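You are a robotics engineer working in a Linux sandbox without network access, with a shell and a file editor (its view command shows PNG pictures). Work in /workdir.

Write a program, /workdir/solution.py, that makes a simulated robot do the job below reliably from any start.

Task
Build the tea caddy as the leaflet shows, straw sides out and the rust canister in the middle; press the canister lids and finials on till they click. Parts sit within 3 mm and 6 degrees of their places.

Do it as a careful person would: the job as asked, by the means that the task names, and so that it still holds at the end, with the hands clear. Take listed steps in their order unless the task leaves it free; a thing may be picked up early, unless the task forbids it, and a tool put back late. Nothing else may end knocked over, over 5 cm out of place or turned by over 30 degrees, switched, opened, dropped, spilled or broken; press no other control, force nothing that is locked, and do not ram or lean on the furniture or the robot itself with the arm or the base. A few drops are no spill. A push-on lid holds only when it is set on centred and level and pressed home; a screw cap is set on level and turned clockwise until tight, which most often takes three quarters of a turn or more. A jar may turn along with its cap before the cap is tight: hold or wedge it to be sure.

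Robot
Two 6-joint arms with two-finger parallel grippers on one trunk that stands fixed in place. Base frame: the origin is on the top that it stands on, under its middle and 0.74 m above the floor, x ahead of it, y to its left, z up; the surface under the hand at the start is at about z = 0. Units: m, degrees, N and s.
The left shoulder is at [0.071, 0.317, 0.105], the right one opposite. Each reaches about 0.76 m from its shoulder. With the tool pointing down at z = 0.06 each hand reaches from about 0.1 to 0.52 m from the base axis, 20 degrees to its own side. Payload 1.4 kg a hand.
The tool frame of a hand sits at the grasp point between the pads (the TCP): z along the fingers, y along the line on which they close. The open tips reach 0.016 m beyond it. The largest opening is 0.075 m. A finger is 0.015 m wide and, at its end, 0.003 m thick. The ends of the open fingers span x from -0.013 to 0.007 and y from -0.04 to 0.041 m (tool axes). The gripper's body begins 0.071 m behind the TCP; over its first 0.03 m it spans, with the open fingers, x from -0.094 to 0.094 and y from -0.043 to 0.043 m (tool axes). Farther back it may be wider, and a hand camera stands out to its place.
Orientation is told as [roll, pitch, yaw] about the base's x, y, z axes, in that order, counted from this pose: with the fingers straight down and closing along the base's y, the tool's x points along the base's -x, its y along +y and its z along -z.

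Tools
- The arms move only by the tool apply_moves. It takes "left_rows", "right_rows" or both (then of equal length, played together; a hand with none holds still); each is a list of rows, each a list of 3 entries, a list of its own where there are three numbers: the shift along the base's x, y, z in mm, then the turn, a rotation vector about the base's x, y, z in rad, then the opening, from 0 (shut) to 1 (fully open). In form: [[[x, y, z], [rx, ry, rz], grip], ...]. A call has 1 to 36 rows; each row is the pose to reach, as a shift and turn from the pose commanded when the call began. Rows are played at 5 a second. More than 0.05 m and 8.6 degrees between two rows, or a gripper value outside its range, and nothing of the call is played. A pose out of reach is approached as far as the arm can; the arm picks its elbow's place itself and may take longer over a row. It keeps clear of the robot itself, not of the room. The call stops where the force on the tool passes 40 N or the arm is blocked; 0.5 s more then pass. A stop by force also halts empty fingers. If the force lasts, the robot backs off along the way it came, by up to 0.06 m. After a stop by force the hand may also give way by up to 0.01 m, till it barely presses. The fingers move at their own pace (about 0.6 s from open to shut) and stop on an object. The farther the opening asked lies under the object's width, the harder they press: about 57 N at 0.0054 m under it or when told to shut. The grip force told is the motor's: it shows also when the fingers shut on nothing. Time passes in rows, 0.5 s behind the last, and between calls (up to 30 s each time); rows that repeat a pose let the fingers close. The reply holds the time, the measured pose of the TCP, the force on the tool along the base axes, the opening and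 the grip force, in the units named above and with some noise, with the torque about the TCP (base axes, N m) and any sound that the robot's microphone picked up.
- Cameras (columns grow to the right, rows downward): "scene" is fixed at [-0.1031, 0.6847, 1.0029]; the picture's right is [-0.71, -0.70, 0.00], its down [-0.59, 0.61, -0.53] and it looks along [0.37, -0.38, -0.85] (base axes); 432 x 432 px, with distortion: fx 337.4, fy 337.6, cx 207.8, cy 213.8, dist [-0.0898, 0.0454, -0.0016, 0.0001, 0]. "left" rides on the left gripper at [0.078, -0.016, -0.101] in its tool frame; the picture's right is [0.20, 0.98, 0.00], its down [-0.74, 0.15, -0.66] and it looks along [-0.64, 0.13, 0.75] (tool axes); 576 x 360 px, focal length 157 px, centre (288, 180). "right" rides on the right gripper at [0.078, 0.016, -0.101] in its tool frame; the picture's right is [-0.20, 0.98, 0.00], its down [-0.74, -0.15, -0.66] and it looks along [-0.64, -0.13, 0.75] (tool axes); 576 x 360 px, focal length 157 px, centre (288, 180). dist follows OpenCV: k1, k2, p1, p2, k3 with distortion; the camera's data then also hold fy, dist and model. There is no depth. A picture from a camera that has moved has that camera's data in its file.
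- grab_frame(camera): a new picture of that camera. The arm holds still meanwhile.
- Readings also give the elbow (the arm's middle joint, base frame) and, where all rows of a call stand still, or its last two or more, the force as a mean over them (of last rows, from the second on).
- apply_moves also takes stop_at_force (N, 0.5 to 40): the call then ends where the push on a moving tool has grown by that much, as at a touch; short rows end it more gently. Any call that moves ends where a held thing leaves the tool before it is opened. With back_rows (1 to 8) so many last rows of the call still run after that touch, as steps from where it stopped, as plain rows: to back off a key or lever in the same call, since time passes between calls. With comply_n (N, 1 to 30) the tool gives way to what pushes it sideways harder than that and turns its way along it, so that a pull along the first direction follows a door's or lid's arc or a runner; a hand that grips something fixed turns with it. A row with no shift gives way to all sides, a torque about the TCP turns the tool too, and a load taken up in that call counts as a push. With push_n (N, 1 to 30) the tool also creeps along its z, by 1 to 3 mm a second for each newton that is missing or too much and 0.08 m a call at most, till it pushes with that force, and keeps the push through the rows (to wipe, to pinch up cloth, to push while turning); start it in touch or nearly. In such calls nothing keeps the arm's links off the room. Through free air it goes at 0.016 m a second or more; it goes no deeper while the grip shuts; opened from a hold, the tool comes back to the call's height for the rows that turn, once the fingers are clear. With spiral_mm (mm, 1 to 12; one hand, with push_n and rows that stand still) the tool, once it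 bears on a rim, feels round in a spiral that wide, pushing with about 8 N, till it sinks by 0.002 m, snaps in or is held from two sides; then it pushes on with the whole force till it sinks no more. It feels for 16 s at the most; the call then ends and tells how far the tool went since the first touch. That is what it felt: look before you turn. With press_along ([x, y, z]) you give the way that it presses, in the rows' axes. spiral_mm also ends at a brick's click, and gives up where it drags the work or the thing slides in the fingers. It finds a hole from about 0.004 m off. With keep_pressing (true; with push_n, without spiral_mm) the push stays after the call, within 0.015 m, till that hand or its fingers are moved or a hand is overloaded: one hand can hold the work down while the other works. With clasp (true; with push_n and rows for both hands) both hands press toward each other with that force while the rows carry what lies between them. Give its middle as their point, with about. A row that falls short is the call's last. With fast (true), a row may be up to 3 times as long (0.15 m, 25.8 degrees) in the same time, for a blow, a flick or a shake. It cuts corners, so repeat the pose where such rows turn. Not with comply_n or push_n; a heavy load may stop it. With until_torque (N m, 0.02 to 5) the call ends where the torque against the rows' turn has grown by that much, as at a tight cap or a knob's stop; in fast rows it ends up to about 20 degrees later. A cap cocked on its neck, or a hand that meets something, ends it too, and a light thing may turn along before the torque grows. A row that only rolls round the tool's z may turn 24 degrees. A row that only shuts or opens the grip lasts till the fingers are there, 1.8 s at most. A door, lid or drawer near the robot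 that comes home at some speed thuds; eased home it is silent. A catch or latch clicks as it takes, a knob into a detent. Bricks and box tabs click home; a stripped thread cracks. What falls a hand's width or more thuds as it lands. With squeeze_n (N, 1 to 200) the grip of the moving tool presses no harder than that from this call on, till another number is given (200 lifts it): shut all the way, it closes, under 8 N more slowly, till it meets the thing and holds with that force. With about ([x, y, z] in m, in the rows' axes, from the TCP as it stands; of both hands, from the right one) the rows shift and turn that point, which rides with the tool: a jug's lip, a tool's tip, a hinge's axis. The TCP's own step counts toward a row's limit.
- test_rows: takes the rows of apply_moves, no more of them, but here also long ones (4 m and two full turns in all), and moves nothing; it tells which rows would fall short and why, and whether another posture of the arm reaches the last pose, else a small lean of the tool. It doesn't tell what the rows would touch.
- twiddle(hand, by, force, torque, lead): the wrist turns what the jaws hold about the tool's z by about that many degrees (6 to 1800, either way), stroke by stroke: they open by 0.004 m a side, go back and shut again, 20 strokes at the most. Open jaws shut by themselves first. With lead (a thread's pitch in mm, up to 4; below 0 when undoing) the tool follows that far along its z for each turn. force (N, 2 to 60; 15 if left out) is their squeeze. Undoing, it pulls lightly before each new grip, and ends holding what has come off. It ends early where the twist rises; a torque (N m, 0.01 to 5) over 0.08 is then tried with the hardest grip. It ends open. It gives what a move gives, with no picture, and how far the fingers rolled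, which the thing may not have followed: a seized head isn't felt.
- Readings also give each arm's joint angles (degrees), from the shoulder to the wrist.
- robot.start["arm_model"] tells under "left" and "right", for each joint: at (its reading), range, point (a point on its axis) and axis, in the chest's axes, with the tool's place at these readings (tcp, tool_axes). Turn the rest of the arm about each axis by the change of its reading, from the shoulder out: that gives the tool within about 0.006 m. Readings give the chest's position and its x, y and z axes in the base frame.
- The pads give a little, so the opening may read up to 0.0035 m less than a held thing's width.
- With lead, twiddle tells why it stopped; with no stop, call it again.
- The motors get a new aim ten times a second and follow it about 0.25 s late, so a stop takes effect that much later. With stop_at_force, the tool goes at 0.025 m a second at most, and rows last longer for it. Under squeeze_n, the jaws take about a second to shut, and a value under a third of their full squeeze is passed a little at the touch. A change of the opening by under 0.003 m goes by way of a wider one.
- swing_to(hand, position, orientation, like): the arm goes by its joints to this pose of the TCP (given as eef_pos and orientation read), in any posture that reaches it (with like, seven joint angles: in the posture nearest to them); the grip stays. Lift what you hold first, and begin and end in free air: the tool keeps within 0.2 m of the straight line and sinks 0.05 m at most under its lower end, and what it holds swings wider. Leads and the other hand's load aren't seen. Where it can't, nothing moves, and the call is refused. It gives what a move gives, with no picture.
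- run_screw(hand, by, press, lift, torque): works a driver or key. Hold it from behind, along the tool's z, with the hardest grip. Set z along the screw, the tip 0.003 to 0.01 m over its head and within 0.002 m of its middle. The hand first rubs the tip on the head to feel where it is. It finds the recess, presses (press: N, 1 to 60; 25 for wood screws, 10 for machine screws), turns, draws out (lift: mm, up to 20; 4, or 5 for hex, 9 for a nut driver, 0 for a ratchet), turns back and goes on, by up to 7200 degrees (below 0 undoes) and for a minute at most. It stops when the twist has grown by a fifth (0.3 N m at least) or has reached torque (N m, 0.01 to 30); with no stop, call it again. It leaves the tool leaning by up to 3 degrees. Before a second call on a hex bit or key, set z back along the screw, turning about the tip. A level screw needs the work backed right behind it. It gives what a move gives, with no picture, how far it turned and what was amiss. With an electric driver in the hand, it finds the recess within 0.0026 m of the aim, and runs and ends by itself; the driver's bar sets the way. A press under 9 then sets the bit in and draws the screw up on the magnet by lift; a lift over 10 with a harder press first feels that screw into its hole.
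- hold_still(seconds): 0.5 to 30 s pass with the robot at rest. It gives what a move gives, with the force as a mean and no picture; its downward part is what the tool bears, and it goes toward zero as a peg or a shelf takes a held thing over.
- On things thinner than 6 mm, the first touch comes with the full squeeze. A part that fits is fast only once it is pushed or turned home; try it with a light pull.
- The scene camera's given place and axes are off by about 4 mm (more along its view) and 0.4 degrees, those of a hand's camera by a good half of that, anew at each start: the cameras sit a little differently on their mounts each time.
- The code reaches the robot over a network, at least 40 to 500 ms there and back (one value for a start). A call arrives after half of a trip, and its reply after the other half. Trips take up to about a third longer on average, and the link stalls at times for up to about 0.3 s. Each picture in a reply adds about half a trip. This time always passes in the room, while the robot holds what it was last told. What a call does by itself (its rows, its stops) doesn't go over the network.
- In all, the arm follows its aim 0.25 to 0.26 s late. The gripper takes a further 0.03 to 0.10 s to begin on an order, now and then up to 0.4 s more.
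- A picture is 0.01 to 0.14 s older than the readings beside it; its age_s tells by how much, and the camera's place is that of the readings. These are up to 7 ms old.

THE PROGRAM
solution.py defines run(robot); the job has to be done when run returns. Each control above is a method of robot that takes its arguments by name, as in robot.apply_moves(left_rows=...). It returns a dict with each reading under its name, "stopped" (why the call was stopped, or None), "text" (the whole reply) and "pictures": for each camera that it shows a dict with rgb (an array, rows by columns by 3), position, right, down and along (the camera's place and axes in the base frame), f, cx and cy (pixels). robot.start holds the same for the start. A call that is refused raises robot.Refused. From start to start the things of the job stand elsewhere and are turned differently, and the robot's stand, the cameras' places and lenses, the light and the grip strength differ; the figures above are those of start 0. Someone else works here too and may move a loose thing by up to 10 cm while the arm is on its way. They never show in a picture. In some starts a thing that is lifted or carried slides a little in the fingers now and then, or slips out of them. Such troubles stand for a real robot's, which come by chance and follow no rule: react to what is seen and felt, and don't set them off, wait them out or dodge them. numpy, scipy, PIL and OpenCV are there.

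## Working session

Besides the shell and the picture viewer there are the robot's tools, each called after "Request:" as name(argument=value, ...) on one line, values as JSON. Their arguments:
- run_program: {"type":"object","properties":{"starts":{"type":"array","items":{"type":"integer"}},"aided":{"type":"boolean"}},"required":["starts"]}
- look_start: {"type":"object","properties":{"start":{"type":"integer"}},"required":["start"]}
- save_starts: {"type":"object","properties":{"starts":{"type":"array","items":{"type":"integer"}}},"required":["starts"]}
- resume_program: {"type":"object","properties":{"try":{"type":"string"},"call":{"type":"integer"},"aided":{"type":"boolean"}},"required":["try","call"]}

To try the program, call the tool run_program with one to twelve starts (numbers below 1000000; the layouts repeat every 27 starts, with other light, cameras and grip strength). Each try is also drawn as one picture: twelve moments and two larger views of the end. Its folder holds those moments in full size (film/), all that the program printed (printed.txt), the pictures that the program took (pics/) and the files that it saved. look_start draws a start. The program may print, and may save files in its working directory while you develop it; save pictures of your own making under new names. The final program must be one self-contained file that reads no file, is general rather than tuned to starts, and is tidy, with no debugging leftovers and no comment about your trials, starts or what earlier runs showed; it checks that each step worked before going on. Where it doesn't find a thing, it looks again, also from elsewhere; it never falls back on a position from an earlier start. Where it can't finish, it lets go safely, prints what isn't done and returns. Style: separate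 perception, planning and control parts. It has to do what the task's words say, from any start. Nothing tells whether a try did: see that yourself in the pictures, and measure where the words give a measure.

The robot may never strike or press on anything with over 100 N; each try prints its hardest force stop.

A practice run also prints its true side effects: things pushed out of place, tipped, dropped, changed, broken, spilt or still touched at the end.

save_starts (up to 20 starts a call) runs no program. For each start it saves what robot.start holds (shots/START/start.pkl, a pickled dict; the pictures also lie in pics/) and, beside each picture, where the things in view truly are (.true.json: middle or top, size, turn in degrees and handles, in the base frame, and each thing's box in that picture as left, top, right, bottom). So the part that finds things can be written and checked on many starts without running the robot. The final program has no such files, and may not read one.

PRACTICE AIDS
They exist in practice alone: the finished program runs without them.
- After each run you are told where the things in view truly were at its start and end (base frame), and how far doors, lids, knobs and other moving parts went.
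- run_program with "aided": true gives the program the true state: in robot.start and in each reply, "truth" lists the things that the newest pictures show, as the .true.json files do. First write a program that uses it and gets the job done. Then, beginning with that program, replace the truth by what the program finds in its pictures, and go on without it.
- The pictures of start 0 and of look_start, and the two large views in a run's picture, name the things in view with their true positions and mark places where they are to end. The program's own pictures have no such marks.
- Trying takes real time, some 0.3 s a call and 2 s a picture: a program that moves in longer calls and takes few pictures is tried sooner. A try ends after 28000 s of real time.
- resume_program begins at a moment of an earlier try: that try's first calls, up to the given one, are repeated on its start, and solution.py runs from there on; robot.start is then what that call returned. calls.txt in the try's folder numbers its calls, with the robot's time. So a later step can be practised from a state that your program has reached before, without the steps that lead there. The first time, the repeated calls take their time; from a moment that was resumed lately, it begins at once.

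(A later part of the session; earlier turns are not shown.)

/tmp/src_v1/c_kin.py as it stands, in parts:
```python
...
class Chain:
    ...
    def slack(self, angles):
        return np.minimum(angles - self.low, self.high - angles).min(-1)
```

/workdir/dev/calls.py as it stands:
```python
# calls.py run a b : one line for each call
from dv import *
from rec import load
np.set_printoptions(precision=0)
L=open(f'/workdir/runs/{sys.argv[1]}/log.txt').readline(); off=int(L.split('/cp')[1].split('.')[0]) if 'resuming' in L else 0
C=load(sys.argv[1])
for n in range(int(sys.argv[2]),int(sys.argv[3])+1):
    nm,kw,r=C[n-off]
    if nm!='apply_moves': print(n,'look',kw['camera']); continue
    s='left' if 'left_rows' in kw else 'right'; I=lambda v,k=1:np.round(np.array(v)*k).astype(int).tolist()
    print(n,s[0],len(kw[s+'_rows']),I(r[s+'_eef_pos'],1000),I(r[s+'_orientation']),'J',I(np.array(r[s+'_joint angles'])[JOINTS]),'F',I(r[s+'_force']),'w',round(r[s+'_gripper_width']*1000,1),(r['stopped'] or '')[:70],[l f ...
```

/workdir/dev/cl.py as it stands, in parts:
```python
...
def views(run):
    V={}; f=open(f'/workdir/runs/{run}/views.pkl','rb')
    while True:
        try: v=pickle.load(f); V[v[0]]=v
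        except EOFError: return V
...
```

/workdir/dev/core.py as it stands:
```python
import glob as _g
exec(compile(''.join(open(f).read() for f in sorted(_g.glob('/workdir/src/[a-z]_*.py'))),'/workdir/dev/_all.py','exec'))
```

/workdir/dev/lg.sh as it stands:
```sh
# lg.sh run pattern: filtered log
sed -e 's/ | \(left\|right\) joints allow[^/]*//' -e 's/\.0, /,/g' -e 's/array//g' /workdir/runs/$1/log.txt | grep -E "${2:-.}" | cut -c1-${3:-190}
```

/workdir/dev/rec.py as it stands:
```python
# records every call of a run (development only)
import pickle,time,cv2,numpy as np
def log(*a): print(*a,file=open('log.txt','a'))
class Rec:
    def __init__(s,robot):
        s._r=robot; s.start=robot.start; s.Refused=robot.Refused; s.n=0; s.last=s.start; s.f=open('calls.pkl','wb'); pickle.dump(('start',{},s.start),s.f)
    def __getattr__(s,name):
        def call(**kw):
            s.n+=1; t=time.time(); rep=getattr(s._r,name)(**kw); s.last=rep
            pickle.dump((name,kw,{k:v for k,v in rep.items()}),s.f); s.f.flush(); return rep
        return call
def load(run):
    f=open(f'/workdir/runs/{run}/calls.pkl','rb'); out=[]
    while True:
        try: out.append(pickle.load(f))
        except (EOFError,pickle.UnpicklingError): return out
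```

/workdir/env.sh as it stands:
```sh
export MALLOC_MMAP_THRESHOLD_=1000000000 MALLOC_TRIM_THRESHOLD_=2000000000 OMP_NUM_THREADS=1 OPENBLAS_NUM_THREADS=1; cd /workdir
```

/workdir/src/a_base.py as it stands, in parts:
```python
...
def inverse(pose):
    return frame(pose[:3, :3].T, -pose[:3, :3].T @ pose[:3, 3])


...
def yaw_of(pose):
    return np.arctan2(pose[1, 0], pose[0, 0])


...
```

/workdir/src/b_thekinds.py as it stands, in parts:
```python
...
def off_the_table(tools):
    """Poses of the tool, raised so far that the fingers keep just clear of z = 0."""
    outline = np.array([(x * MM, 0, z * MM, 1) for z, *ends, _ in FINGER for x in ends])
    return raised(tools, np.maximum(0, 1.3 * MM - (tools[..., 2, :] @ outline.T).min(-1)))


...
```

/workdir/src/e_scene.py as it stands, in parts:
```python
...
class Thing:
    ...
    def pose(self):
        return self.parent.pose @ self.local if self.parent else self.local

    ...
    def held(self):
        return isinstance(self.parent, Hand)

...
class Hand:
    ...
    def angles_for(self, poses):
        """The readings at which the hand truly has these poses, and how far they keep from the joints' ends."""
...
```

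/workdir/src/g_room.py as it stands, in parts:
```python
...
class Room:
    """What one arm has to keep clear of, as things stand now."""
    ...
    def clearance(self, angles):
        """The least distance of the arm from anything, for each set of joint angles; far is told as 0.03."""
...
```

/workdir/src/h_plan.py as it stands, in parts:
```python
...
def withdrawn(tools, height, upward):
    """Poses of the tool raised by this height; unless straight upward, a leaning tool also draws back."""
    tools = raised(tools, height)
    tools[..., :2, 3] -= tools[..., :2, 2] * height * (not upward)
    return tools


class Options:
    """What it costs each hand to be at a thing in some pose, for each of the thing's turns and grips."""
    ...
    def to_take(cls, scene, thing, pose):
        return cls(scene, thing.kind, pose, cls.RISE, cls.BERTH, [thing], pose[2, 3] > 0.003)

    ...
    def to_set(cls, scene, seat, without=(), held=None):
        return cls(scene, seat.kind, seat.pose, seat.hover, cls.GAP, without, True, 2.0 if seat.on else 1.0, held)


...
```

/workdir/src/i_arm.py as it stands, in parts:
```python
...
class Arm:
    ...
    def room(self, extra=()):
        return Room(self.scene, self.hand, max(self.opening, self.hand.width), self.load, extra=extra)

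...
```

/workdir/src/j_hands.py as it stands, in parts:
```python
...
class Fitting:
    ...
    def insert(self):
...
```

```bash
cd /workdir; . ./env.sh; bash dev/lg.sh 017_start5 . 150 | awk '($1>=140 && $1<=160)'; echo; bash dev/lg.sh 017_start9 . 150 | awk '($1>=166 && $1<=196)'; python dev/calls.py 017_start5 143 158; python - <<'E'
import sys; sys.path.insert(0,'dev')
from dv import *
import tr
job=pickle.load(open('runs/017_start2/cp281.pkl','rb')); sc=job.scene
print([(t.kind.name,(t.pose[:3,3]*1000).round().tolist()) for t in sc.things if t.kind in (POSTS,FINIALS,LEAFLETS,RACKS)])
seat=[s for s in job.steps[4][1] if not s.done][0]; print(seat.pose[:3,3],{k:v.min() for k,v in Options.to_set(sc,seat).costs.items()})
for t in sc.things:
    if t.kind is POSTS and not t.parent: print({k:v.min() for k,v in Options.to_take(sc,t,t.pose).costs.items()},t.pose)
E
```

```text
141 lifted    err [0.0 0.0 0.0 0.0 0.0 0.0] F [4 1 0] w 40.9 seen True 0.90/0.65/0/n51 in [ 2.6  0.0 17.7] sd [0.5 0.3 0.4] pl None
143 above     err [0.0 0.0 0.0 0.0 0.0 0.0] F [2 8 2] w 40.9 seen True 0.90/0.65/1/n48 in [ 2.3  0.0 17.5] sd [0.5 0.3 0.3] pl True
146 entry     err [ 1.3  0.6  3.8  0.5 -0.5 -0.2] F [2 7 1] w 40.9 seen True 0.80/0.58/0/n30 in [ 2.2  0.0 17.6] sd [0.4 0.3 0.3] pl True
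149 entry2    err [-0.2  0.0  1.1 -0.0 -0.1  0.1] F [ -4 -11  -4] w 40.9
150 down 5.2  err [ 0.5 -0.7 -3.8  0.4 -0.1 -0.1] F [2 6 1] w 40.9
151 down -2   err [-0.1 -0.7  0.7  0.4 -0.1  0.0] F [2 4 2] w 40.9
152 press 4   err [-0.6 -1.8 -1.1  0.1  0.1  0.0] F [ 0 -3  1] w 40.9/ heard: snap
153 press 0   err [-0.4 -1.9  0.2  0.3 -0.0 -0.0] F [0 3 2] w 40.9
154 seated    err [-0.3 -2.0  0.1  0.4 -0.1 -0.0] F [0 3 2] w 40.9 seen True 0.69/0.59/0/n42 in [ 2.2  0.0 17.7] sd [0.4 0.3 0.3] pl True
155 opened    err [0.0 0.0 0.0 0.0 0.0 0.0] F [-2 -1  0] w 49.1
155 TROUBLE out of the right arm's reach
159 above     err [0.0 0.0 0.0 0.0 0.0 0.0] F [ 3 -2  3] w 55.7 seen True 0.87/0.56/1/n46 miss teal canister,rust canister

168 entry     err [-2.1  2.0 -1.8 -0.1  0.3  0.1] F [ 5 10  3] w 41.4 seen True 0.95/0.77/0/n22 in [ 2.7  0.2 18.0] sd [0.3 0.4 0.4] pl True
172 entry2    err [-0.4 -0.8 -1.0 -0.2  0.2 -0.1] F [-1 -1  0] w 41.4
173 down 5.2  err [ 0.4  0.9 -1.6  0.1  0.0 -0.0] F [1 4 2] w 41.4
174 press 3   err [0.1 0.9 3.3 0.0 0.2 0.1] F [1 2 5] w 41.4
175 stuck     err [ 1.3  0.6 -0.7  0.2  0.3 -0.0] F [1 2 5] w 41.4 seen True 0.92/0.61/0/n25 in [ 2.7  0.3 18.1] sd [0.3 0.4 0.4] pl True
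178 entry     err [ 1.0 -1.7  3.9 -0.1 -0.0 -0.1] F [ -4 -10  -3] w 41.4 seen True 0.90/0.70/0/n29 in [ 2.6  0.3 18.1] sd [0.3 0.4 0.4] pl True
179 entry2    err [ 0.1  0.5  0.3 -0.1 -0.0  0.0] F [2 4 1] w 41.4
180 down 5.2  err [ 0.2 -0.0 -1.2  0.5 -0.4  0.1] F [1 4 3] w 41.4
181 press 3   err [ 0.1 -0.2  3.0  0.5 -0.4  0.1] F [1 2 4] w 41.4
182 stuck     err [-0.5  0.5 -0.8  0.7 -0.4  0.0] F [1 2 4] w 41.4 seen True 0.85/0.62/0/n26 in [ 2.6  0.3 18.2] sd [0.3 0.4 0.4] pl True
185 entry     err [-0.9  0.4 -4.4  0.1 -0.0  0.0] F [0 1 0] w 41.4 seen True 0.92/0.58/0/n26 in [ 2.6  0.3 18.2] sd [0.3 0.4 0.4] pl True
189 entry2    err [-0.6  0.6  0.4  0.1  0.0  0.0] F [ 5 12  2] w 41.4
190 down 5.2  err [ 0.0 -1.2 -4.9  0.1  0.0 -0.0] F [1 2 1] w 41.4
191 press 4   err [-0.7 -1.5 -1.9 -0.1  0.1  0.0] F [-1 -2  2] w 41.4/ heard: snap
192 press 0   err [-0.3 -0.7 -0.3  0.1  0.1  0.0] F [1 1 0] w 41.4
193 seated    err [-0.0 -1.2 -0.5  0.1  0.3 -0.0] F [1 1 0] w 41.4 seen True 0.98/0.76/0/n46 in [ 2.6  0.3 18.2] sd [0.3 0.4 0.3] pl True
194 opened    err [0.0 0.0 0.0 0.0 0.0 0.0] F [5 9 2] w 48.9
194 TROUBLE out of the right arm's reach
143 look right
144 r 3 [285, 209, 96] [6, -30, 30] J [68, 53, 36, 63, 103, 33] F [-1, -1, 0] w 40.9  
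145 r 2 [290, 208, 96] [6, -31, 29] J [67, 53, 36, 62, 104, 33] F [2, 7, 1] w 40.9  
146 look right
147 r 2 [288, 210, 89] [6, -30, 29] J [67, 54, 37, 62, 103, 33] F [3, 10, 2] w 40.9  
148 r 1 [288, 208, 88] [6, -30, 29] J [67, 53, 38, 62, 103, 33] F [1, 3, 0] w 40.9  
149 r 1 [287, 208, 92] [6, -30, 30] J [67, 53, 37, 62, 103, 33] F [-4, -11, -4] w 40.9  
150 r 6 [288, 207, 85] [6, -30, 29] J [67, 52, 42, 58, 103, 33] F [2, 6, 1] w 40.9  
151 r 2 [288, 207, 84] [6, -30, 29] J [67, 51, 43, 58, 103, 33] F [2, 4, 2] w 40.9  
152 r 6 [287, 206, 82] [6, -30, 29] J [67, 51, 43, 58, 103, 33] F [0, -3, 1] w 40.9  ['heard: snap']
153 r 5 [287, 206, 83] [6, -30, 29] J [67, 51, 44, 58, 103, 33] F [0, 3, 2] w 40.9  
154 look right
155 r 1 [287, 206, 83] [6, -30, 29] J [67, 51, 44, 58, 103, 33] F [-2, -1, 0] w 49.1  
156 r 36 [321, -476, 263] [3, -35, -44] J [-33, -6, 82, 70, 93, 9] F [4, -1, 4] w 49.1  
157 r 13 [135, -504, 261] [0, -35, -70] J [-70, -26, 96, 75, 90, 0] F [1, 0, 0] w 49.1  
158 l 18 [297, 201, 127] [0, 1, -43] J [26, 7, 97, 77, 90, -17] F [3, -2, 3] w 55.7  
[('leaflet', [580.0, 179.0, 0.0]), ('rack', [271.0, 416.0, -0.0]), ('finial', [421.0, 168.0, -0.0]), ('finial', [368.0, 223.0, -0.0]), ('post', [276.0, 142.0, 18.0]), ('post', [177.0, 149.0, 18.0]), ('post', [287.0, 302.0, 18.0]), ('post', [521.0, 458.0, 1.0]), ('finial', [537.0, 406.0, 0.0]), ('finial', [545.0, 362.0, 0.0])]
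[0.2 0.3 0.0] {'left': np.float64(inf), 'right': np.float64(inf)}
{'left': np.float64(0.28839603889801535), 'right': np.float64(inf)} [[ 0.8 -0.6  0.0  0.5]
 [ 0.6  0.8  0.0  0.5]
 [-0.0 -0.0  1.0  0.0]
 [ 0.0  0.0  0.0  1.0]]
```

```bash
cd /workdir; . ./env.sh; cat > dev/why.py <<'E'
from dv import *
import tr
def why(sc,kind,pose,rise,spare,without,upward,side,top=8):
    hand=sc.hands[side]; tools=off_the_table(pose@kind.turns[:,None]@kind.grips); lean=np.arccos(np.clip(-tools[...,2,2],-1,1)); level=np.nonzero((lean<62*DEG)&(abs(tools[...,2,1])<.3))
    st=[hand.angles_for(withdrawn(tools[level],rise*s,upward)) for s in (0,.5,1)]; slack=np.min([m for _,m in st],0); room=Room(sc,hand,kind.width+2*spare,without=without)
    clear=np.min([room.clearance(a) for a,_ in st],0); sc_=np.minimum(slack/DEG,clear/MM)
    for i in np.argsort(-sc_)[:top]: print('turn',level[0][i],'grip',level[1][i],'lean %.0f slack %.1f clear %.1f'%(lean[level][i]/DEG,slack[i]/DEG,clear[i]/MM),(st[0][0][i]/DEG).round(),(st[2][0][i]/DEG).round(),[round(room.clearance(a[i:i+1])[0]/MM,1) for a,_ in st])
    print('limits',hand.chain.low/DEG,hand.chain.high/DEG,'bias',hand.values[:6]/DEG)
E
python - <<'E'
import sys; sys.path.insert(0,'dev')
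from why import *
np.set_printoptions(precision=0)
job=pickle.load(open('runs/017_start2/cp281.pkl','rb')); sc=job.scene
seat=[s for s in job.steps[4][1] if not s.done][0]; print(seat.pose[:3,3]*1000)
why(sc,POSTS,seat.pose,seat.hover,.0035,[],True,'left',12)
E
```

```text
[187. 308.  18.]
turn 0 grip 36 lean 5 slack 0.7 clear 5.8 [-19. -30. 144.  68.  97.  69.] [-19. -30. 124.  87.  97.  69.] [np.float64(5.8), np.float64(11.1), np.float64(21.8)]
turn 3 grip 60 lean 10 slack 0.5 clear 4.0 [ -6. -32. 136.  70.  91.  -8.] [ -6. -29. 115.  87.  91.  -8.] [np.float64(4.0), np.float64(16.5), np.float64(27.9)]
turn 0 grip 37 lean 0 slack 0.5 clear 6.2 [-24. -27. 143.  68.  92.  64.] [-24. -28. 124.  88.  92.  64.] [np.float64(6.2), np.float64(11.1), np.float64(21.9)]
turn 0 grip 35 lean 10 slack 0.4 clear 6.0 [-13. -31. 144.  68. 102.  75.] [-13. -31. 124.  88. 102.  75.] [np.float64(6.0), np.float64(11.1), np.float64(21.5)]
turn 0 grip 38 lean 5 slack -0.0 clear 7.4 [-29. -24. 143.  68.  88.  59.] [-29. -26. 124.  88.  88.  59.] [np.float64(7.4), np.float64(11.2), np.float64(21.7)]
turn 0 grip 34 lean 15 slack -0.3 clear 6.8 [ -7. -32. 144.  69. 107.  81.] [ -7. -32. 124.  88. 107.  81.] [np.float64(6.8), np.float64(11.1), np.float64(21.4)]
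turn 3 grip 12 lean 0 slack -0.4 clear 2.9 [ -4. -20. 135.  69.  92.  -6.] [ -5. -21. 116.  88.  92.  -7.] [np.float64(2.9), np.float64(11.4), np.float64(30.0)]
turn 0 grip 39 lean 10 slack -0.8 clear 9.3 [-33. -20. 142.  68.  85.  54.] [-33. -23. 124.  89.  85.  54.] [np.float64(9.3), np.float64(11.1), np.float64(21.6)]
turn 2 grip 38 lean 5 slack -0.9 clear 0.2 [ 19. -29. 145.  69.  97. -73.] [ 18. -30. 126.  89.  97. -74.] [np.float64(0.2), np.float64(11.2), np.float64(21.8)]
turn 2 grip 37 lean 0 slack -1.1 clear 1.6 [ 12. -31. 145.  70.  92. -80.] [ 12. -31. 125.  89.  92. -80.] [np.float64(1.6), np.float64(11.2), np.float64(21.9)]
turn 2 grip 39 lean 10 slack -1.1 clear -1.4 [ 24. -27. 145.  69. 101. -68.] [ 24. -29. 127.  89. 101. -68.] [np.float64(-1.4), np.float64(11.2), np.float64(21.6)]
turn 0 grip 33 lean 20 slack -1.6 clear 7.1 [ -0. -32. 144.  71. 112.  88.] [ -0. -31. 124.  90. 112.  88.] [np.float64(7.1), np.float64(11.2), np.float64(21.4)]
limits [-148.  -88.    2.  -88.    2. -118.] [173. 118. 175.  88. 178. 118.] bias [ 1.  0.  0. -3. -3. -1.]
```

```bash
cd /workdir; . ./env.sh; bash dev/lg.sh 017_start6 "lifted|above|stuck|off seat|gripped|take0|snap" 138 | awk '($1>=196 && $1<=400)' | cut -c1-40,58-140; python dev/calls.py 017_start6 216 224
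```

```text
197 lifted    err [0.0 0.0 0.0 0.0 0.0 0w 41.2 seen True 0.91/0.83/1/n57 in [ 0.4  0.1 16.7] sd [0.7 0.4 0.6] pl None
199 above     err [0.0 0.0 0.0 0.0 0.0 0w 41.2 seen True 0.88/0.55/0/n57 in [ 0.5  0.1 16.7] sd [0.3 0.4 0.7] pl True
207 off seat [ 0.6 -2.0  0.0 -0.3  0.3  
211 above     err [0.0 0.0 0.0 0.0 0.0 0w 55.9 seen True 1.00/0.95/2/n38
215 take0     err [-0.6  1.2 -0.3  0.3 -1] w 55.9 seen True 0.89/0.60/0/n62 miss canister lid
217 gripped   err [ 0.8 -2.2 -0.5 -0.4 -1] w 42.3
220 lifted    err [0.0 0.0 0.0 0.0 0.0 02.3 seen True 0.89/0.45/5/n64 in [ 1.5 -0.0 17.5] sd [0.3 0.3 0.5] pl True
222 above     err [0.0 0.0 0.0 0.0 0.0 0w 42.3 seen True 0.68/0.54/0/n40 in [ 1.4 -0.1 17.5] sd [0.3 0.3 0.6] pl True mis
230 stuck     err [ 0.3  0.3 -1.0 -0.2 -4] w 42.3 seen True 0.67/0.22/0/n42 in [ 1.4 -0.0 17.3] sd [0.2 0.3 0.5] pl True 
237 stuck     err [-1.5 -0.5 -0.8 -0.0 -3] w 42.3 seen True 0.72/0.29/0/n40 in [ 1.4 -0.1 17.2] sd [0.2 0.3 0.5] pl True 
243 stuck     err [-0.6 -0.0 -0.8 -0.1 -1  4] w 42.3 seen True 0.74/0.27/0/n42 in [ 1.4 -0.1 17.2] sd [0.2 0.3 0.5] pl Tr
249 stuck     err [ 0.5 -0.0 -0.8  0.1 -3] w 42.3 seen True 0.80/0.27/0/n41 in [ 1.4 -0.1 17.2] sd [0.2 0.3 0.5] pl True 
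255 stuck     err [ 0.5 -1.4 -0.7 -0.0 -3] w 42.3 seen True 0.83/0.25/0/n36 in [ 1.4 -0.1 17.1] sd [0.2 0.3 0.5] pl True 
262 stuck     err [ 0.3  2.3 -0.8 -0.2 -3] w 42.3 seen True 0.69/0.23/0/n54 in [ 1.4 -0.1 17.2] sd [0.2 0.3 0.5] pl True 
269 stuck     err [ 0.1  0.9 -0.7 -0.1 -1] w 42.3 seen True 0.73/0.22/0/n45 in [ 1.4 -0.1 17.2] sd [0.2 0.2 0.5] pl True 
276 stuck     err [ 1.2  0.7 -0.8 -0.0 -2] w 42.3 seen True 0.65/0.19/0/n43 in [ 1.4 -0.1 17.2] sd [0.2 0.2 0.5] pl True 
282 stuck     err [-2.7  1.8 -0.7  0.3  1  3] w 42.3 seen True 0.71/0.26/0/n56 in [ 1.4 -0.1 17.3] sd [0.2 0.2 0.5] pl Tr
290 stuck     err [ 2.7  0.3 -0.8  0.2 -2] w 42.3 seen True 0.78/0.26/0/n40 in [ 1.4 -0.1 17.2] sd [0.2 0.2 0.5] pl True 
296 stuck     err [-0.7  0.2 -1.0 -0.1 -0  2] w 42.3 seen True 0.68/0.23/0/n47 in [ 1.4 -0.1 17.2] sd [0.2 0.2 0.5] pl Tr
303 stuck     err [-2.1 -1.3 -0.9  0.0  0  3] w 42.3 seen True 0.78/0.29/0/n41 in [ 1.4 -0.1 17.2] sd [0.2 0.2 0.5] pl Tr
310 stuck     err [ 0.8  0.2 -0.9  0.3  0  1] w 42.3 seen True 0.79/0.24/0/n42 in [ 1.4 -0.1 17.2] sd [0.2 0.2 0.5] pl Tr
318 stuck     err [-1.0  1.4 -0.8 -0.0 -1  0] w 42.3 seen True 0.71/0.26/0/n56 in [ 1.4 -0.1 17.2] sd [0.2 0.2 0.5] pl Tr
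325 stuck     err [-1.2 -1.5 -0.9 -0.1 -1  2] w 42.3 seen True 0.74/0.24/0/n39 in [ 1.4 -0.1 17.2] sd [0.2 0.2 0.5] pl Tr
332 stuck     err [ 1.7 -0.9 -0.9  0.1  1  3] w 42.3 seen True 0.82/0.21/0/n38 in [ 1.4 -0.1 17.2] sd [0.2 0.2 0.5] pl Tr
339 stuck     err [-0.2 -2.2 -0.8  0.1 -1  3] w 42.3 seen True 0.75/0.22/0/n36 in [ 1.4 -0.1 17.1] sd [0.2 0.2 0.5] pl Tr
346 stuck     err [-0.4  2.1 -0.8 -0.1 -0  2] w 42.3 seen True 0.71/0.26/0/n56 in [ 1.4 -0.1 17.2] sd [0.2 0.2 0.5] pl Tr
353 stuck     err [ 2.0  1.6 -0.8 -0.2 -0  2] w 42.3 seen True 0.70/0.18/0/n44 in [ 1.4 -0.1 17.2] sd [0.2 0.2 0.5] pl Tr
359 stuck     err [-1.7  0.7 -0.9 -0.0  2] w 42.3 seen True 0.76/0.28/0/n54 in [ 1.4 -0.1 17.3] sd [0.2 0.2 0.5] pl True 
365 stuck     err [ 1.4 -2.1 -1.0  0.2  0  2] w 42.3 seen True 0.81/0.21/0/n36 in [ 1.4 -0.1 17.2] sd [0.2 0.2 0.5] pl Tr
368 above     err [0.0 0.0 0.0 0.0 0.0 02.3 seen True 0.78/0.61/0/n65 in [ 1.3 -0.1 17.4] sd [0.4 0.2 0.5] pl True miss g
376 off seat [-0.8  0.3 -0.6  0.1  0.2  
378 above     err [0.0 0.0 0.0 0.0 0.0 0w 55.8 seen True 1.00/0.98/0/n37
383 take0     err [-0.6  1.4  2.4  0.2  1] w 55.8 seen True 1.00/0.87/0/n62 miss canister lid
385 gripped   err [ 0.2 -0.4 -0.5 -0.2  1] w 41.1
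388 lifted    err [0.0 0.0 0.0 0.0 0.0 0w 41.1 seen True 0.93/0.73/1/n54 in [-0.2 -0.1 17.4] sd [0.3 0.2 0.4] pl True
390 above     err [0.0 0.0 0.0 0.0 0.0 0w 41.1 seen True 0.74/0.67/0/n34 in [-0.2 -0.1 17.7] sd [0.2 0.3 0.5] pl True mis
395 down 5.2  err [ 0.8  0.1 -5.6  0.1 -0] w 41.1/ heard: snap
400 off seat [-0.7  0.5 -0.3 -0.3  0.3 -
216 l 1 [149, 98, 22] [0, 1, -60] J [65, 4, 124, 52, 89, 5] F [0, 1, 0] w 55.9  
217 l 1 [150, 96, 22] [-1, 0, -60] J [65, 4, 124, 52, 89, 5] F [0, 0, 1] w 42.3  
218 l 3 [150, 95, 27] [0, 0, -60] J [65, 4, 123, 53, 90, 5] F [0, 0, -1] w 42.3  
219 l 4 [151, 94, 48] [0, 0, -60] J [65, 3, 120, 58, 90, 5] F [0, 1, 0] w 42.3  
220 look left
221 l 16 [322, 213, 132] [-1, 2, -58] J [24, 10, 92, 79, 90, -35] F [2, -1, 0] w 42.3  
222 look left
223 l 3 [322, 212, 88] [-1, 2, -58] J [24, 11, 101, 70, 90, -34] F [0, 0, 0] w 42.3  
224 l 1 [321, 213, 84] [-1, 2, -58] J [24, 10, 103, 68, 90, -34] F [3, -2, 1] w 42.3  
```

```bash
cd /workdir; . ./env.sh; python - <<'E'
import sys; sys.path.insert(0,'dev')
from cl import *
for run,ns in (('017_start6',(230,365,390,397)),('014_start3',(215,305,336,404,414))):
    V=views(run)
    for n in ns:
        v=V[n]; held=[q for k,q,h in v[5] if h][0]; can=[q for k,q,h in v[5] if k=='rust canister'][0]; pl=v[5][0][1]
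        print(run,n,'lid yaw %.1f'%(yaw_of(held)/DEG),'tilt',(held[:2,2]/DEG).round(1),'hand yaw rel plinth %.0f'%(yaw_of(inverse(pl)@v[3])/DEG),'can in plinth',(inverse(pl)@can)[:3,3]*1000,[((inverse(pl)@q)[:3,3]*1000).round(1).tolist() for k,q,h in v[5] if k in('teal canister','golden canister')])
E
grep -h "gripped" runs/01[4-7]*/log.txt | awk '{print $NF}' | sort -n | awk '{printf "%s ",$1}'
```

```text
017_start6 230 lid yaw 76.4 tilt [0.0 0.2] hand yaw rel plinth 30 can in plinth [ 0.4  0.1 17.7] [[46.8, 0.2, 17.4], [-47.5, 0.3, 17.7]]
017_start6 365 lid yaw 76.2 tilt [ 1.0 -0.2] hand yaw rel plinth 30 can in plinth [ 0.4  0.7 17.8] [[46.7, 0.2, 17.5], [-47.4, 0.4, 17.7]]
017_start6 390 lid yaw 91.5 tilt [0.8 0.4] hand yaw rel plinth 31 can in plinth [ 0.4  0.7 17.8] [[46.6, 0.2, 17.5], [-47.4, 0.4, 17.7]]
017_start6 397 lid yaw 91.2 tilt [ 1.1 -0.3] hand yaw rel plinth 30 can in plinth [ 0.4  0.7 17.8] [[46.6, 0.2, 17.5], [-47.3, 0.4, 17.7]]
014_start3 215 lid yaw 90.3 tilt [-0.5 -0.3] hand yaw rel plinth 30 can in plinth [-0.5  0.6 17.8] [[-47.0, 0.4, 17.9], [47.1, -1.2, 17.6]]
014_start3 305 lid yaw 90.6 tilt [-0.4 -0.4] hand yaw rel plinth 31 can in plinth [-0.0  0.6 17.8] [[-46.9, 0.3, 17.9], [47.0, -1.2, 17.7]]
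014_start3 336 lid yaw 90.1 tilt [-0.2 -0.6] hand yaw rel plinth 30 can in plinth [ 0.0  0.7 17.8] [[-46.9, 0.2, 17.8], [47.0, -1.1, 17.6]]
014_start3 404 lid yaw 89.5 tilt [-0.1 -0.6] hand yaw rel plinth 29 can in plinth [ 0.2  0.7 17.8] [[-46.8, 0.2, 17.8], [47.0, -1.1, 17.6]]
014_start3 414 lid yaw 90.1 tilt [-0.1 -0.7] hand yaw rel plinth 30 can in plinth [ 0.2  0.6 17.8] [[-46.8, 0.2, 17.8], [47.0, -1.1, 17.6]]
-240.0] -230.0] -210.0] -180.0] -160.0] -160.0] -160.0] -150.0] -150.0] -140.0] -140.0] -140.0] -140.0] -140.0] -140.0] -130.0] -130.0] -130.0] -130.0] -130.0] -130.0] -130.0] -130.0] -120.0] -120.0] -120.0] -120.0] -120.0] -120.0] -120.0] -120.0] -120.0] -120.0] -120.0] -120.0] -120.0] -120.0] -120.0] -120.0] -120.0] -120.0] -120.0] -120.0] -120.0] -120.0] -120.0] -120.0] -120.0] -120.0] -120.0] -120.0] -120.0] -120.0] -120.0] -120.0] -120.0] -120.0] -120.0] -120.0] -120.0] -120.0] -120.0] -120.0] -120.0] -110.0] -110.0] -110.0] -110.0] -110.0] -110.0] -110.0] -110.0] -110.0] -110.0] -100.0] -100.0] -90.0] -90.0] -90.0] -80.0] -80.0] -80.0] -80.0] -70.0] -70.0] -70.0] -70.0] -70.0] -60.0] -60.0] -60.0] -60.0] -50.0] -50.0] -50.0] -40.0] -30.0] -30.0] -10.0] 0.0] N N N N N N N 
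```

```bash
. /workdir/env.sh; cd /workdir; wc -l src/*; cat src/a_base.py src/b_shapes.py
```

```text
   268 src/a_base.py
    82 src/b_shapes.py
    74 src/b_thekinds.py
    70 src/c_kin.py
   182 src/d_see.py
   258 src/e_scene.py
   150 src/f_find.py
   137 src/g_room.py
   194 src/h_plan.py
   134 src/i_arm.py
   209 src/j_hands.py
   207 src/k_job.py
  1965 total
"""Builds the tea caddy with two soft arms, guided by the cameras on their hands.

The file has six parts: geometry, shapes of the things, kinematics, perception,
planning, control, and at the end the job itself. Lengths are metres and angles
radians, except in the tables of shapes, which are in millimetres.
"""
import contextlib
import functools
import itertools
import re

import cv2
import numpy as np
from scipy.spatial.transform import Rotation

MM = 0.001
DEG = np.pi / 180


# =============================================================================
# Geometry
# =============================================================================

def skew(v):
    return np.array([[0, -v[2], v[1]], [v[2], 0, -v[0]], [-v[1], v[0], 0]])


def turn(vector):
    """The rotation matrix of a rotation vector."""
    angle = np.linalg.norm(vector)
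    k = skew(np.divide(vector, max(angle, 1e-12)))
    return np.eye(3) + np.sin(angle) * k + (1 - np.cos(angle)) * k @ k


def turn_of(matrix):
    return Rotation.from_matrix(matrix).as_rotvec()


def frame(rotation=np.eye(3), place=(0, 0, 0)):
    pose = np.eye(4)
    pose[:3, :3], pose[:3, 3] = rotation, place
    return pose


def upright(x=0.0, y=0.0, z=0.0, yaw=0.0):
    return frame(turn([0, 0, yaw]), (x, y, z))


def inverse(pose):
    return frame(pose[:3, :3].T, -pose[:3, :3].T @ pose[:3, 3])


def apply(pose, points):
    return np.asarray(points) @ pose[:3, :3].T + pose[:3, 3]


def nudged(pose, step):
    """The pose shifted by step[:3] and turned by step[3:] about its own origin."""
    return frame(turn(step[3:]) @ pose[:3, :3], pose[:3, 3] + step[:3])


def gap(start, goal):
    """The step that nudges one pose onto another."""
    return np.r_[goal[:3, 3] - start[:3, 3], turn_of(goal[:3, :3] @ start[:3, :3].T)]


def raised(poses, height):
    poses = poses.copy()
    poses[..., 2, 3] += height
    return poses


def pivot(point):
    """Maps a step about this point to the same motion told about the origin."""
    matrix = np.eye(6)
    matrix[:3, 3:] = skew(point)
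    return matrix


def in_axes(pose):
    """Maps a step in the pose's own axes to the same motion told about the origin."""
    return pivot(pose[:3, 3]) @ np.kron(np.eye(2), pose[:3, :3])


def yaw_of(pose):
    return np.arctan2(pose[1, 0], pose[0, 0])


def wrap(angle, period=2 * np.pi):
    return (angle + period / 2) % period - period / 2


def unit(vectors):
    return vectors / np.maximum(np.linalg.norm(vectors, axis=-1, keepdims=True), 1e-12)


def size(vector):
    return float(np.linalg.norm(vector))


FINGERS_DOWN = np.diag([-1.0, 1.0, -1.0])


class Solid:
    """A convex solid, the meet of the half-spaces normals . x <= offsets."""
    bore = 0.0

    def hit(self, eye, rays):
        """Which rays hit the solid, how far off, and the surface's normal there."""
        slope = rays @ self.normals.T
        crossing = (self.offsets - self.normals @ eye) / np.where(abs(slope) < 1e-9, 1e-9, slope)
        entries = np.where(slope <= -1e-9, crossing, -9.0)
        near, normal = entries.max(1), self.normals[entries.argmax(1)]
        far = np.where(slope > -1e-9, crossing, 9.0).min(1)
        if self.bore:
            start, flat = (eye - self.centre)[:2], rays[:, :2]
            a, b = (flat * flat).sum(1) + 1e-12, flat @ start
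            root = np.sqrt(np.maximum(b * b - a * (start @ start - self.bore ** 2), 0))
            wall = (root - b) / a
            hollow = ((-root - b) / a < near) & (near < wall)
            near = np.where(hollow, wall, near)
            inward = np.c_[-(start + flat * wall[:, None]) / self.bore, np.zeros(len(rays))]
            normal = np.where(hollow[:, None], inward, normal)
        return (near < far) & (near > 0), near, normal


def corner_distance(beyond):
    """The distance from a solid, given the distances beyond its square-set faces; below 0 inside."""
    return np.linalg.norm(np.maximum(beyond, 0), axis=-1) + np.minimum(beyond.max(-1), 0)


def along(a, b, step):
    """Evenly spread points on a straight edge, and its direction at each."""
    count = max(1, round(size(b - a) / step))
    return a + np.outer((np.arange(count) + 0.5) / count, b - a), np.tile(unit(b - a), (count, 1))


class Block(Solid):
    """A box, or a wedge between two level rectangles (x0, x1, y0, y1), in mm."""
    EDGES = [(i, (i + 1) % 4, 4, i) for i in range(4)] + [(i + 4, (i + 1) % 4 + 4, 5, i) for i in range(4)] \
        + [(i, i + 4, (i - 1) % 4, i) for i in range(4)]

    def __init__(self, stuff, z0, z1, low, high=None, traced=True):
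        self.stuff, self.traced = stuff, traced
        c = np.array([(r[i], r[j], z) for r, z in ((low, z0), (high or low, z1))
                      for i, j in ((0, 2), (1, 2), (1, 3), (0, 3))]) * MM
        sides = [unit(np.cross(c[(i + 1) % 4] - c[i], c[i + 4] - c[i])) for i in range(4)]
        self.corners, self.normals = c, np.array(sides + [(0, 0, -1), (0, 0, 1)])
        self.offsets = (self.normals * c[[0, 1, 2, 3, 0, 4]]).sum(1)
        self.centre = c.mean(0)
        self.radius = np.linalg.norm(c - self.centre, axis=1).max()

    def distance(self, points):
        return corner_distance(points @ self.normals.T - self.offsets)

    def edges(self, eye, step):
        facing = self.normals @ eye > self.offsets
        return [along(self.corners[a], self.corners[b], step)
                for a, b, f, g in self.EDGES if facing[f] or facing[g]]


class Round(Solid):
    """An upright cylinder, tube or cut cone, in mm."""

    def __init__(self, stuff, z0, z1, r0, r1=None, at=(0, 0), bore=0.0, traced=True):
        self.stuff, self.traced, self.bore = stuff, traced, bore * MM
        self.z, self.r = np.array([z0, z1]) * MM, np.array([r0, r1 or r0]) * MM
        self.foot = np.r_[at, 0] * MM
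        self.taper = (self.r[0] - self.r[1]) / (self.z[1] - self.z[0])
        angles = np.arange(24) * np.pi / 12
        sides = unit(np.c_[np.cos(angles), np.sin(angles), np.full(24, self.taper)])
        reach = (self.r[0] + self.taper * self.z[0]) / np.hypot(1, self.taper)
        self.normals = np.vstack([sides, (0, 0, -1), (0, 0, 1)])
        self.offsets = np.r_[reach + sides @ self.foot, -self.z[0], self.z[1]]
        self.centre = self.foot + (0, 0, self.z.mean())
        self.radius = 1.02 * np.hypot(self.r.max(), (self.z[1] - self.z[0]) / 2)

    def distance(self, points):
        z = points[..., 2]
        wall = np.linalg.norm(points[..., :2] - self.foot[:2], axis=-1) - self.r[0] + self.taper * (z - self.z[0])
        return corner_distance(np.stack([wall / np.hypot(1, self.taper), self.z[0] - z, z - self.z[1]], -1))

    def edges(self, eye, step):
        found = []
        for z, r in list(zip(self.z, self.r)) + [(z, self.bore) for z in self.z if self.bore]:
            count = max(6, int(2 * np.pi * r / step))
            a = (np.arange(count) + 0.5) * 2 * np.pi / count
            found.append((self.foot + np.c_[r * np.cos(a), r * np.sin(a), np.full(count, z)],
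                          np.c_[-np.sin(a), np.cos(a), np.zeros(count)]))
        eye = eye - self.foot
        graze = (self.r[0] - self.taper * (eye[2] - self.z[0])) / max(size(eye[:2]), 1e-9)
        for side in (-1, 1) if abs(graze) < 1 else ():
            a = np.arctan2(eye[1], eye[0]) + side * np.arccos(graze)
            ends = self.foot + np.c_[self.r * np.cos(a), self.r * np.sin(a), self.z]
            found.append(along(ends[0], ends[1], step))
        return found


class Shifted:
    """A solid at another pose."""

    def __init__(self, solid, pose):
        self.solid, self.pose, self.back = solid, pose, inverse(pose)
        self.stuff, self.traced, self.centre, self.radius = solid.stuff, solid.traced, apply(pose, solid.centre), solid.radius

    def hit(self, eye, rays):
        hits, near, normal = self.solid.hit(apply(self.back, eye), rays @ self.pose[:3, :3])
        return hits, near, normal @ self.back[:3, :3]

    def distance(self, points):
        return self.solid.distance(apply(self.back, points))

    def edges(self, eye, step):
        return [(apply(self.pose, points), tangents @ self.back[:3, :3])
                for points, tangents in self.solid.edges(apply(self.back, eye), step)]


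class Shape:
    """Solids that move as one: those that are seen, and plainer ones to keep clear of."""

    def __init__(self, solids, hull=None):
        self.solids, self.hull = solids, hull or solids
        centres = np.array([s.centre for s in solids])
        self.centre = (centres.min(0) + centres.max(0)) / 2
        self.radius = max(size(s.centre - self.centre) + s.radius for s in solids + self.hull)

    def balls(self):
        """Small balls (x, y, z, radius) that fill the shape."""
        cell = max(2 * MM, self.radius / 35)
        axes = (np.arange(middle - self.radius, middle + self.radius, cell) for middle in self.centre)
        grid = np.stack(np.meshgrid(*axes), -1).reshape(-1, 3)
        inside = grid[np.min([solid.distance(grid) for solid in self.hull], 0) < 0]
        cells = np.unique((inside - inside.min(0)) // (3.97 * max(cell, 2.5 * MM)), axis=0, return_inverse=True)[1].ravel()
        centres = np.transpose([np.bincount(cells, axis) for axis in inside.T]) / np.bincount(cells)[:, None]
        depths = -np.min([solid.distance(centres) for solid in self.hull], 0)
        return np.c_[centres, np.clip(depths + 1.5 * MM, 3 * MM, 7 * MM)]


def as_one(placed):
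    """The shape that (pose, shape) pairs make together."""
    return Shape([Shifted(solid, pose) for pose, shape in placed for solid in shape.solids],
                 [Shifted(solid, pose) for pose, shape in placed for solid in shape.hull])


def cast(eye, rays, placed):
    """Traces rays through (pose, shape) pairs: depth, stuff, normal and index of what each hits."""
    count = len(rays)
    depth, stuff = np.full(count, 9.0), np.zeros(count, int)
    normal, owner = np.zeros((count, 3)), np.full(count, -1)
    for index, (pose, shape) in enumerate(placed):
        chosen = grazing(apply(pose, shape.centre) - eye, shape.radius, rays)
        start, local = (eye - pose[:3, 3]) @ pose[:3, :3], rays[chosen] @ pose[:3, :3]
        for solid in shape.solids if len(chosen) else ():
            close = grazing(solid.centre - start, solid.radius, local)
            if len(close):
                hits, near, facing = solid.hit(start, local[close])
                hits &= near < depth[chosen[close]]
                close = chosen[close[hits]]
                depth[close], stuff[close], owner[close] = near[hits], solid.stuff, index
                normal[close] = facing[hits] @ pose[:3, :3].T
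    return depth, stuff, normal, owner


def grazing(centre, radius, rays):
    """The indices of the rays from the origin that pass through a ball."""
    beyond = centre @ centre - radius ** 2
    return np.flatnonzero(rays @ centre > (np.sqrt(beyond) if beyond > 0 else -9))


# =============================================================================
# Shapes of the things, in mm, each standing on z = 0
# =============================================================================

TABLE, DARK, WOOD, HOLE, BRASS, TEAL, RUST, GOLD, PALE, BOARD, PAPER, BACK = range(12)
TINTS = np.array([(0, 0, 0), (0, 0, -.25), (.48, -.08, -.08), (.58, -.2, -.36), (.63, .24, -.13), (-.43, .34, -.1),
                  (.65, -.19, -.15), (.57, .26, -.07), (.31, 0, .04), (.56, .1, -.12), (.08, .02, .14), (.43, .04, -.07)])
CORNERS = [(1, 1), (-1, 1), (-1, -1), (1, -1)]


def square(x, y=None, at=(0, 0)):
    """A rectangle by its half widths."""
    return at[0] - x, at[0] + x, at[1] - (y or x), at[1] + (y or x)


RODS = [(80 * i, 50 * j) for i, j in CORNERS]
RINGS = [(-47, 0), (0, 0), (47, 0)]

PLINTH = Shape([Block(WOOD, 0, 16, square(99.4, 69.6))]
               + [Block(BRASS, 16, 74, square(3.6, at=rod)) for rod in RODS]
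               + [Round(BRASS, 74, 92.5, 2.9, at=rod) for rod in RODS]
               + [Round(BRASS, 16, 20.6, 23.4, at=ring, bore=21) for ring in RINGS],
               [Block(WOOD, 0, 16, square(100, 70)), Block(BRASS, 16, 20.6, square(70.5, 23.5))]
               + [Round(BRASS, 16, 96, 5, 4, at=rod) for rod in RODS])


def canister(stuff):
    return Shape([Round(BRASS, 0, 3, 20.15), Round(stuff, 3, 35.2, 20.15, bore=18),
                  Round(BRASS, 35.2, 42.3, 19.3, 18.3, bore=17.5), Round(BRASS, 3, 35.3, 19.3, bore=17.5, traced=False)], [Round(stuff, 0, 42.5, 20.4)])


def panel(half):
    """A panel with its straw side towards -y."""
    return Shape([Block(PALE, 0, 58.5, square(half - 0.6, 2.27)),
                  Block(TEAL, 0, 58.5, square(half - 0.6, 0.03, (0, -2.27)), traced=False),
                  Block(BACK, 0, 58.5, square(half - 0.6, 0.03, (0, 2.27)), traced=False)],
                 [Block(PALE, 0, 59, square(half, 2.5))])


CAP = Shape([Round(BRASS, 0, 9.3, 20.85), Round(BRASS, 9.3, 12, 20.85, 8, traced=False)], [Round(BRASS, 0, 12, 21.3)])
POST = Shape([Block(WOOD, 0, 59, square(4.2, at=(7.45 * i, 7.45 * j))) for i, j in CORNERS]
             + [Block(WOOD, 0, 59, square(8.25, 3.25)), Block(WOOD, 0, 59, square(3.25, 8.25)),
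                Block(HOLE, 59, 59.05, square(4.27))], [Block(WOOD, 0, 59.5, square(12))])
COLLAR_BARS = [(-93.75, 93.75, 38.25, 63.85), (-93.75, 93.75, -63.85, -38.25),
               (68.2, 93.75, -38.25, 38.25), (-93.75, -68.2, -38.25, 38.25)]
COLLAR = Shape([Block(WOOD, 0, 9.2, bar) for bar in COLLAR_BARS]
               + [Block(HOLE, 9.2, 9.25, square(3.9, at=rod)) for rod in RODS],
               [Block(WOOD, 0, 10, bar) for bar in COLLAR_BARS])
FINIAL = Shape([Round(BRASS, 0, 11.8, 7.05), Round(BRASS, 11.8, 16.5, 5, traced=False), Round(BRASS, 16.5, 21.8, 6.5, 1.9)],
               [Round(BRASS, 0, 23, 7.3)])
SUNBURST = Shape([Block(WOOD, 0, 7, square(67, 37.5)), Block(WOOD, 7, 11.4, square(70.2, 43.7)),
                  Block(TEAL, 11.4, 11.45, square(70.2, 43.7), traced=False),
                  Round(BRASS, 11.4, 18.8, 6, 9.5, traced=False), Round(BRASS, 18.8, 28.8, 9.55)],
                 [Block(TEAL, 0, 11.5, square(70.5, 44)), Round(BRASS, 11.5, 31, 9.8)])
RACK = Shape([Block(BOARD, 0, 16.2, square(34.9, 76))])
LEAFLET = Shape([Block(PAPER, 0, 270, (0, 2, -210, 210), (125.5, 127.5, -210, 210))],
                [Block(PAPER, 0, 280, (-6, 190, -218, 218), (120, 140, -218, 218))])

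OPEN = 0.075


# A finger's cross-sections in the tool's axes: z, back x, front x, thickness.
FINGER = [(-62, -85, 9, 24), (-50, -50, 9, 20.2), (-4.5, -20.4, 6.8, 4.6), (12, -7.8, 6.2, 3.5), (16, -2.6, 5.3, 2.2)]


def gripper(width, sections=FINGER):
    """A gripper opened to this width (mm), as its own camera sees it."""
    fingers = [Block(DARK, a[0], b[0], *((s[1], s[2], *sorted((way * width / 2, way * (width / 2 + s[3])))) for s in (a, b)),
                     traced=a[0] > -55) for a, b in zip(sections, sections[1:]) for way in (1, -1)]
    return Shape(fingers + [Block(DARK, -92, -62, (-90, 0, -45, 45), traced=False),
                            Block(DARK, -80, -62, (-90, 6, -width / 2 - 26, width / 2 + 26), traced=False),
                            Round(DARK, -200, -90, 32, at=(-44, 0), traced=False)])


MAST = Shape([Round(DARK, 0, 75, 58), Round(DARK, 75, 800, 40, at=(-12, 0))])
FOOT = Shape([Round(DARK, 0, 150, 50), Block(DARK, 0, 12, (-50, 40, -102, 102))])
OTHER_HAND = Shape([Block(DARK, -140, 20, (-100, 110, -70, 70)), Round(DARK, -290, -140, 70, at=(-44, 0))])
LINK = Shape([Round(DARK, -50, 50, 55)])
WALL = Shape([Block(DARK, 0, 900, (0, 100, -1000, 1000))])
CLUTTER = Shape([Block(DARK, 0, 100, (-200, 900, -600, 1000))])
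```

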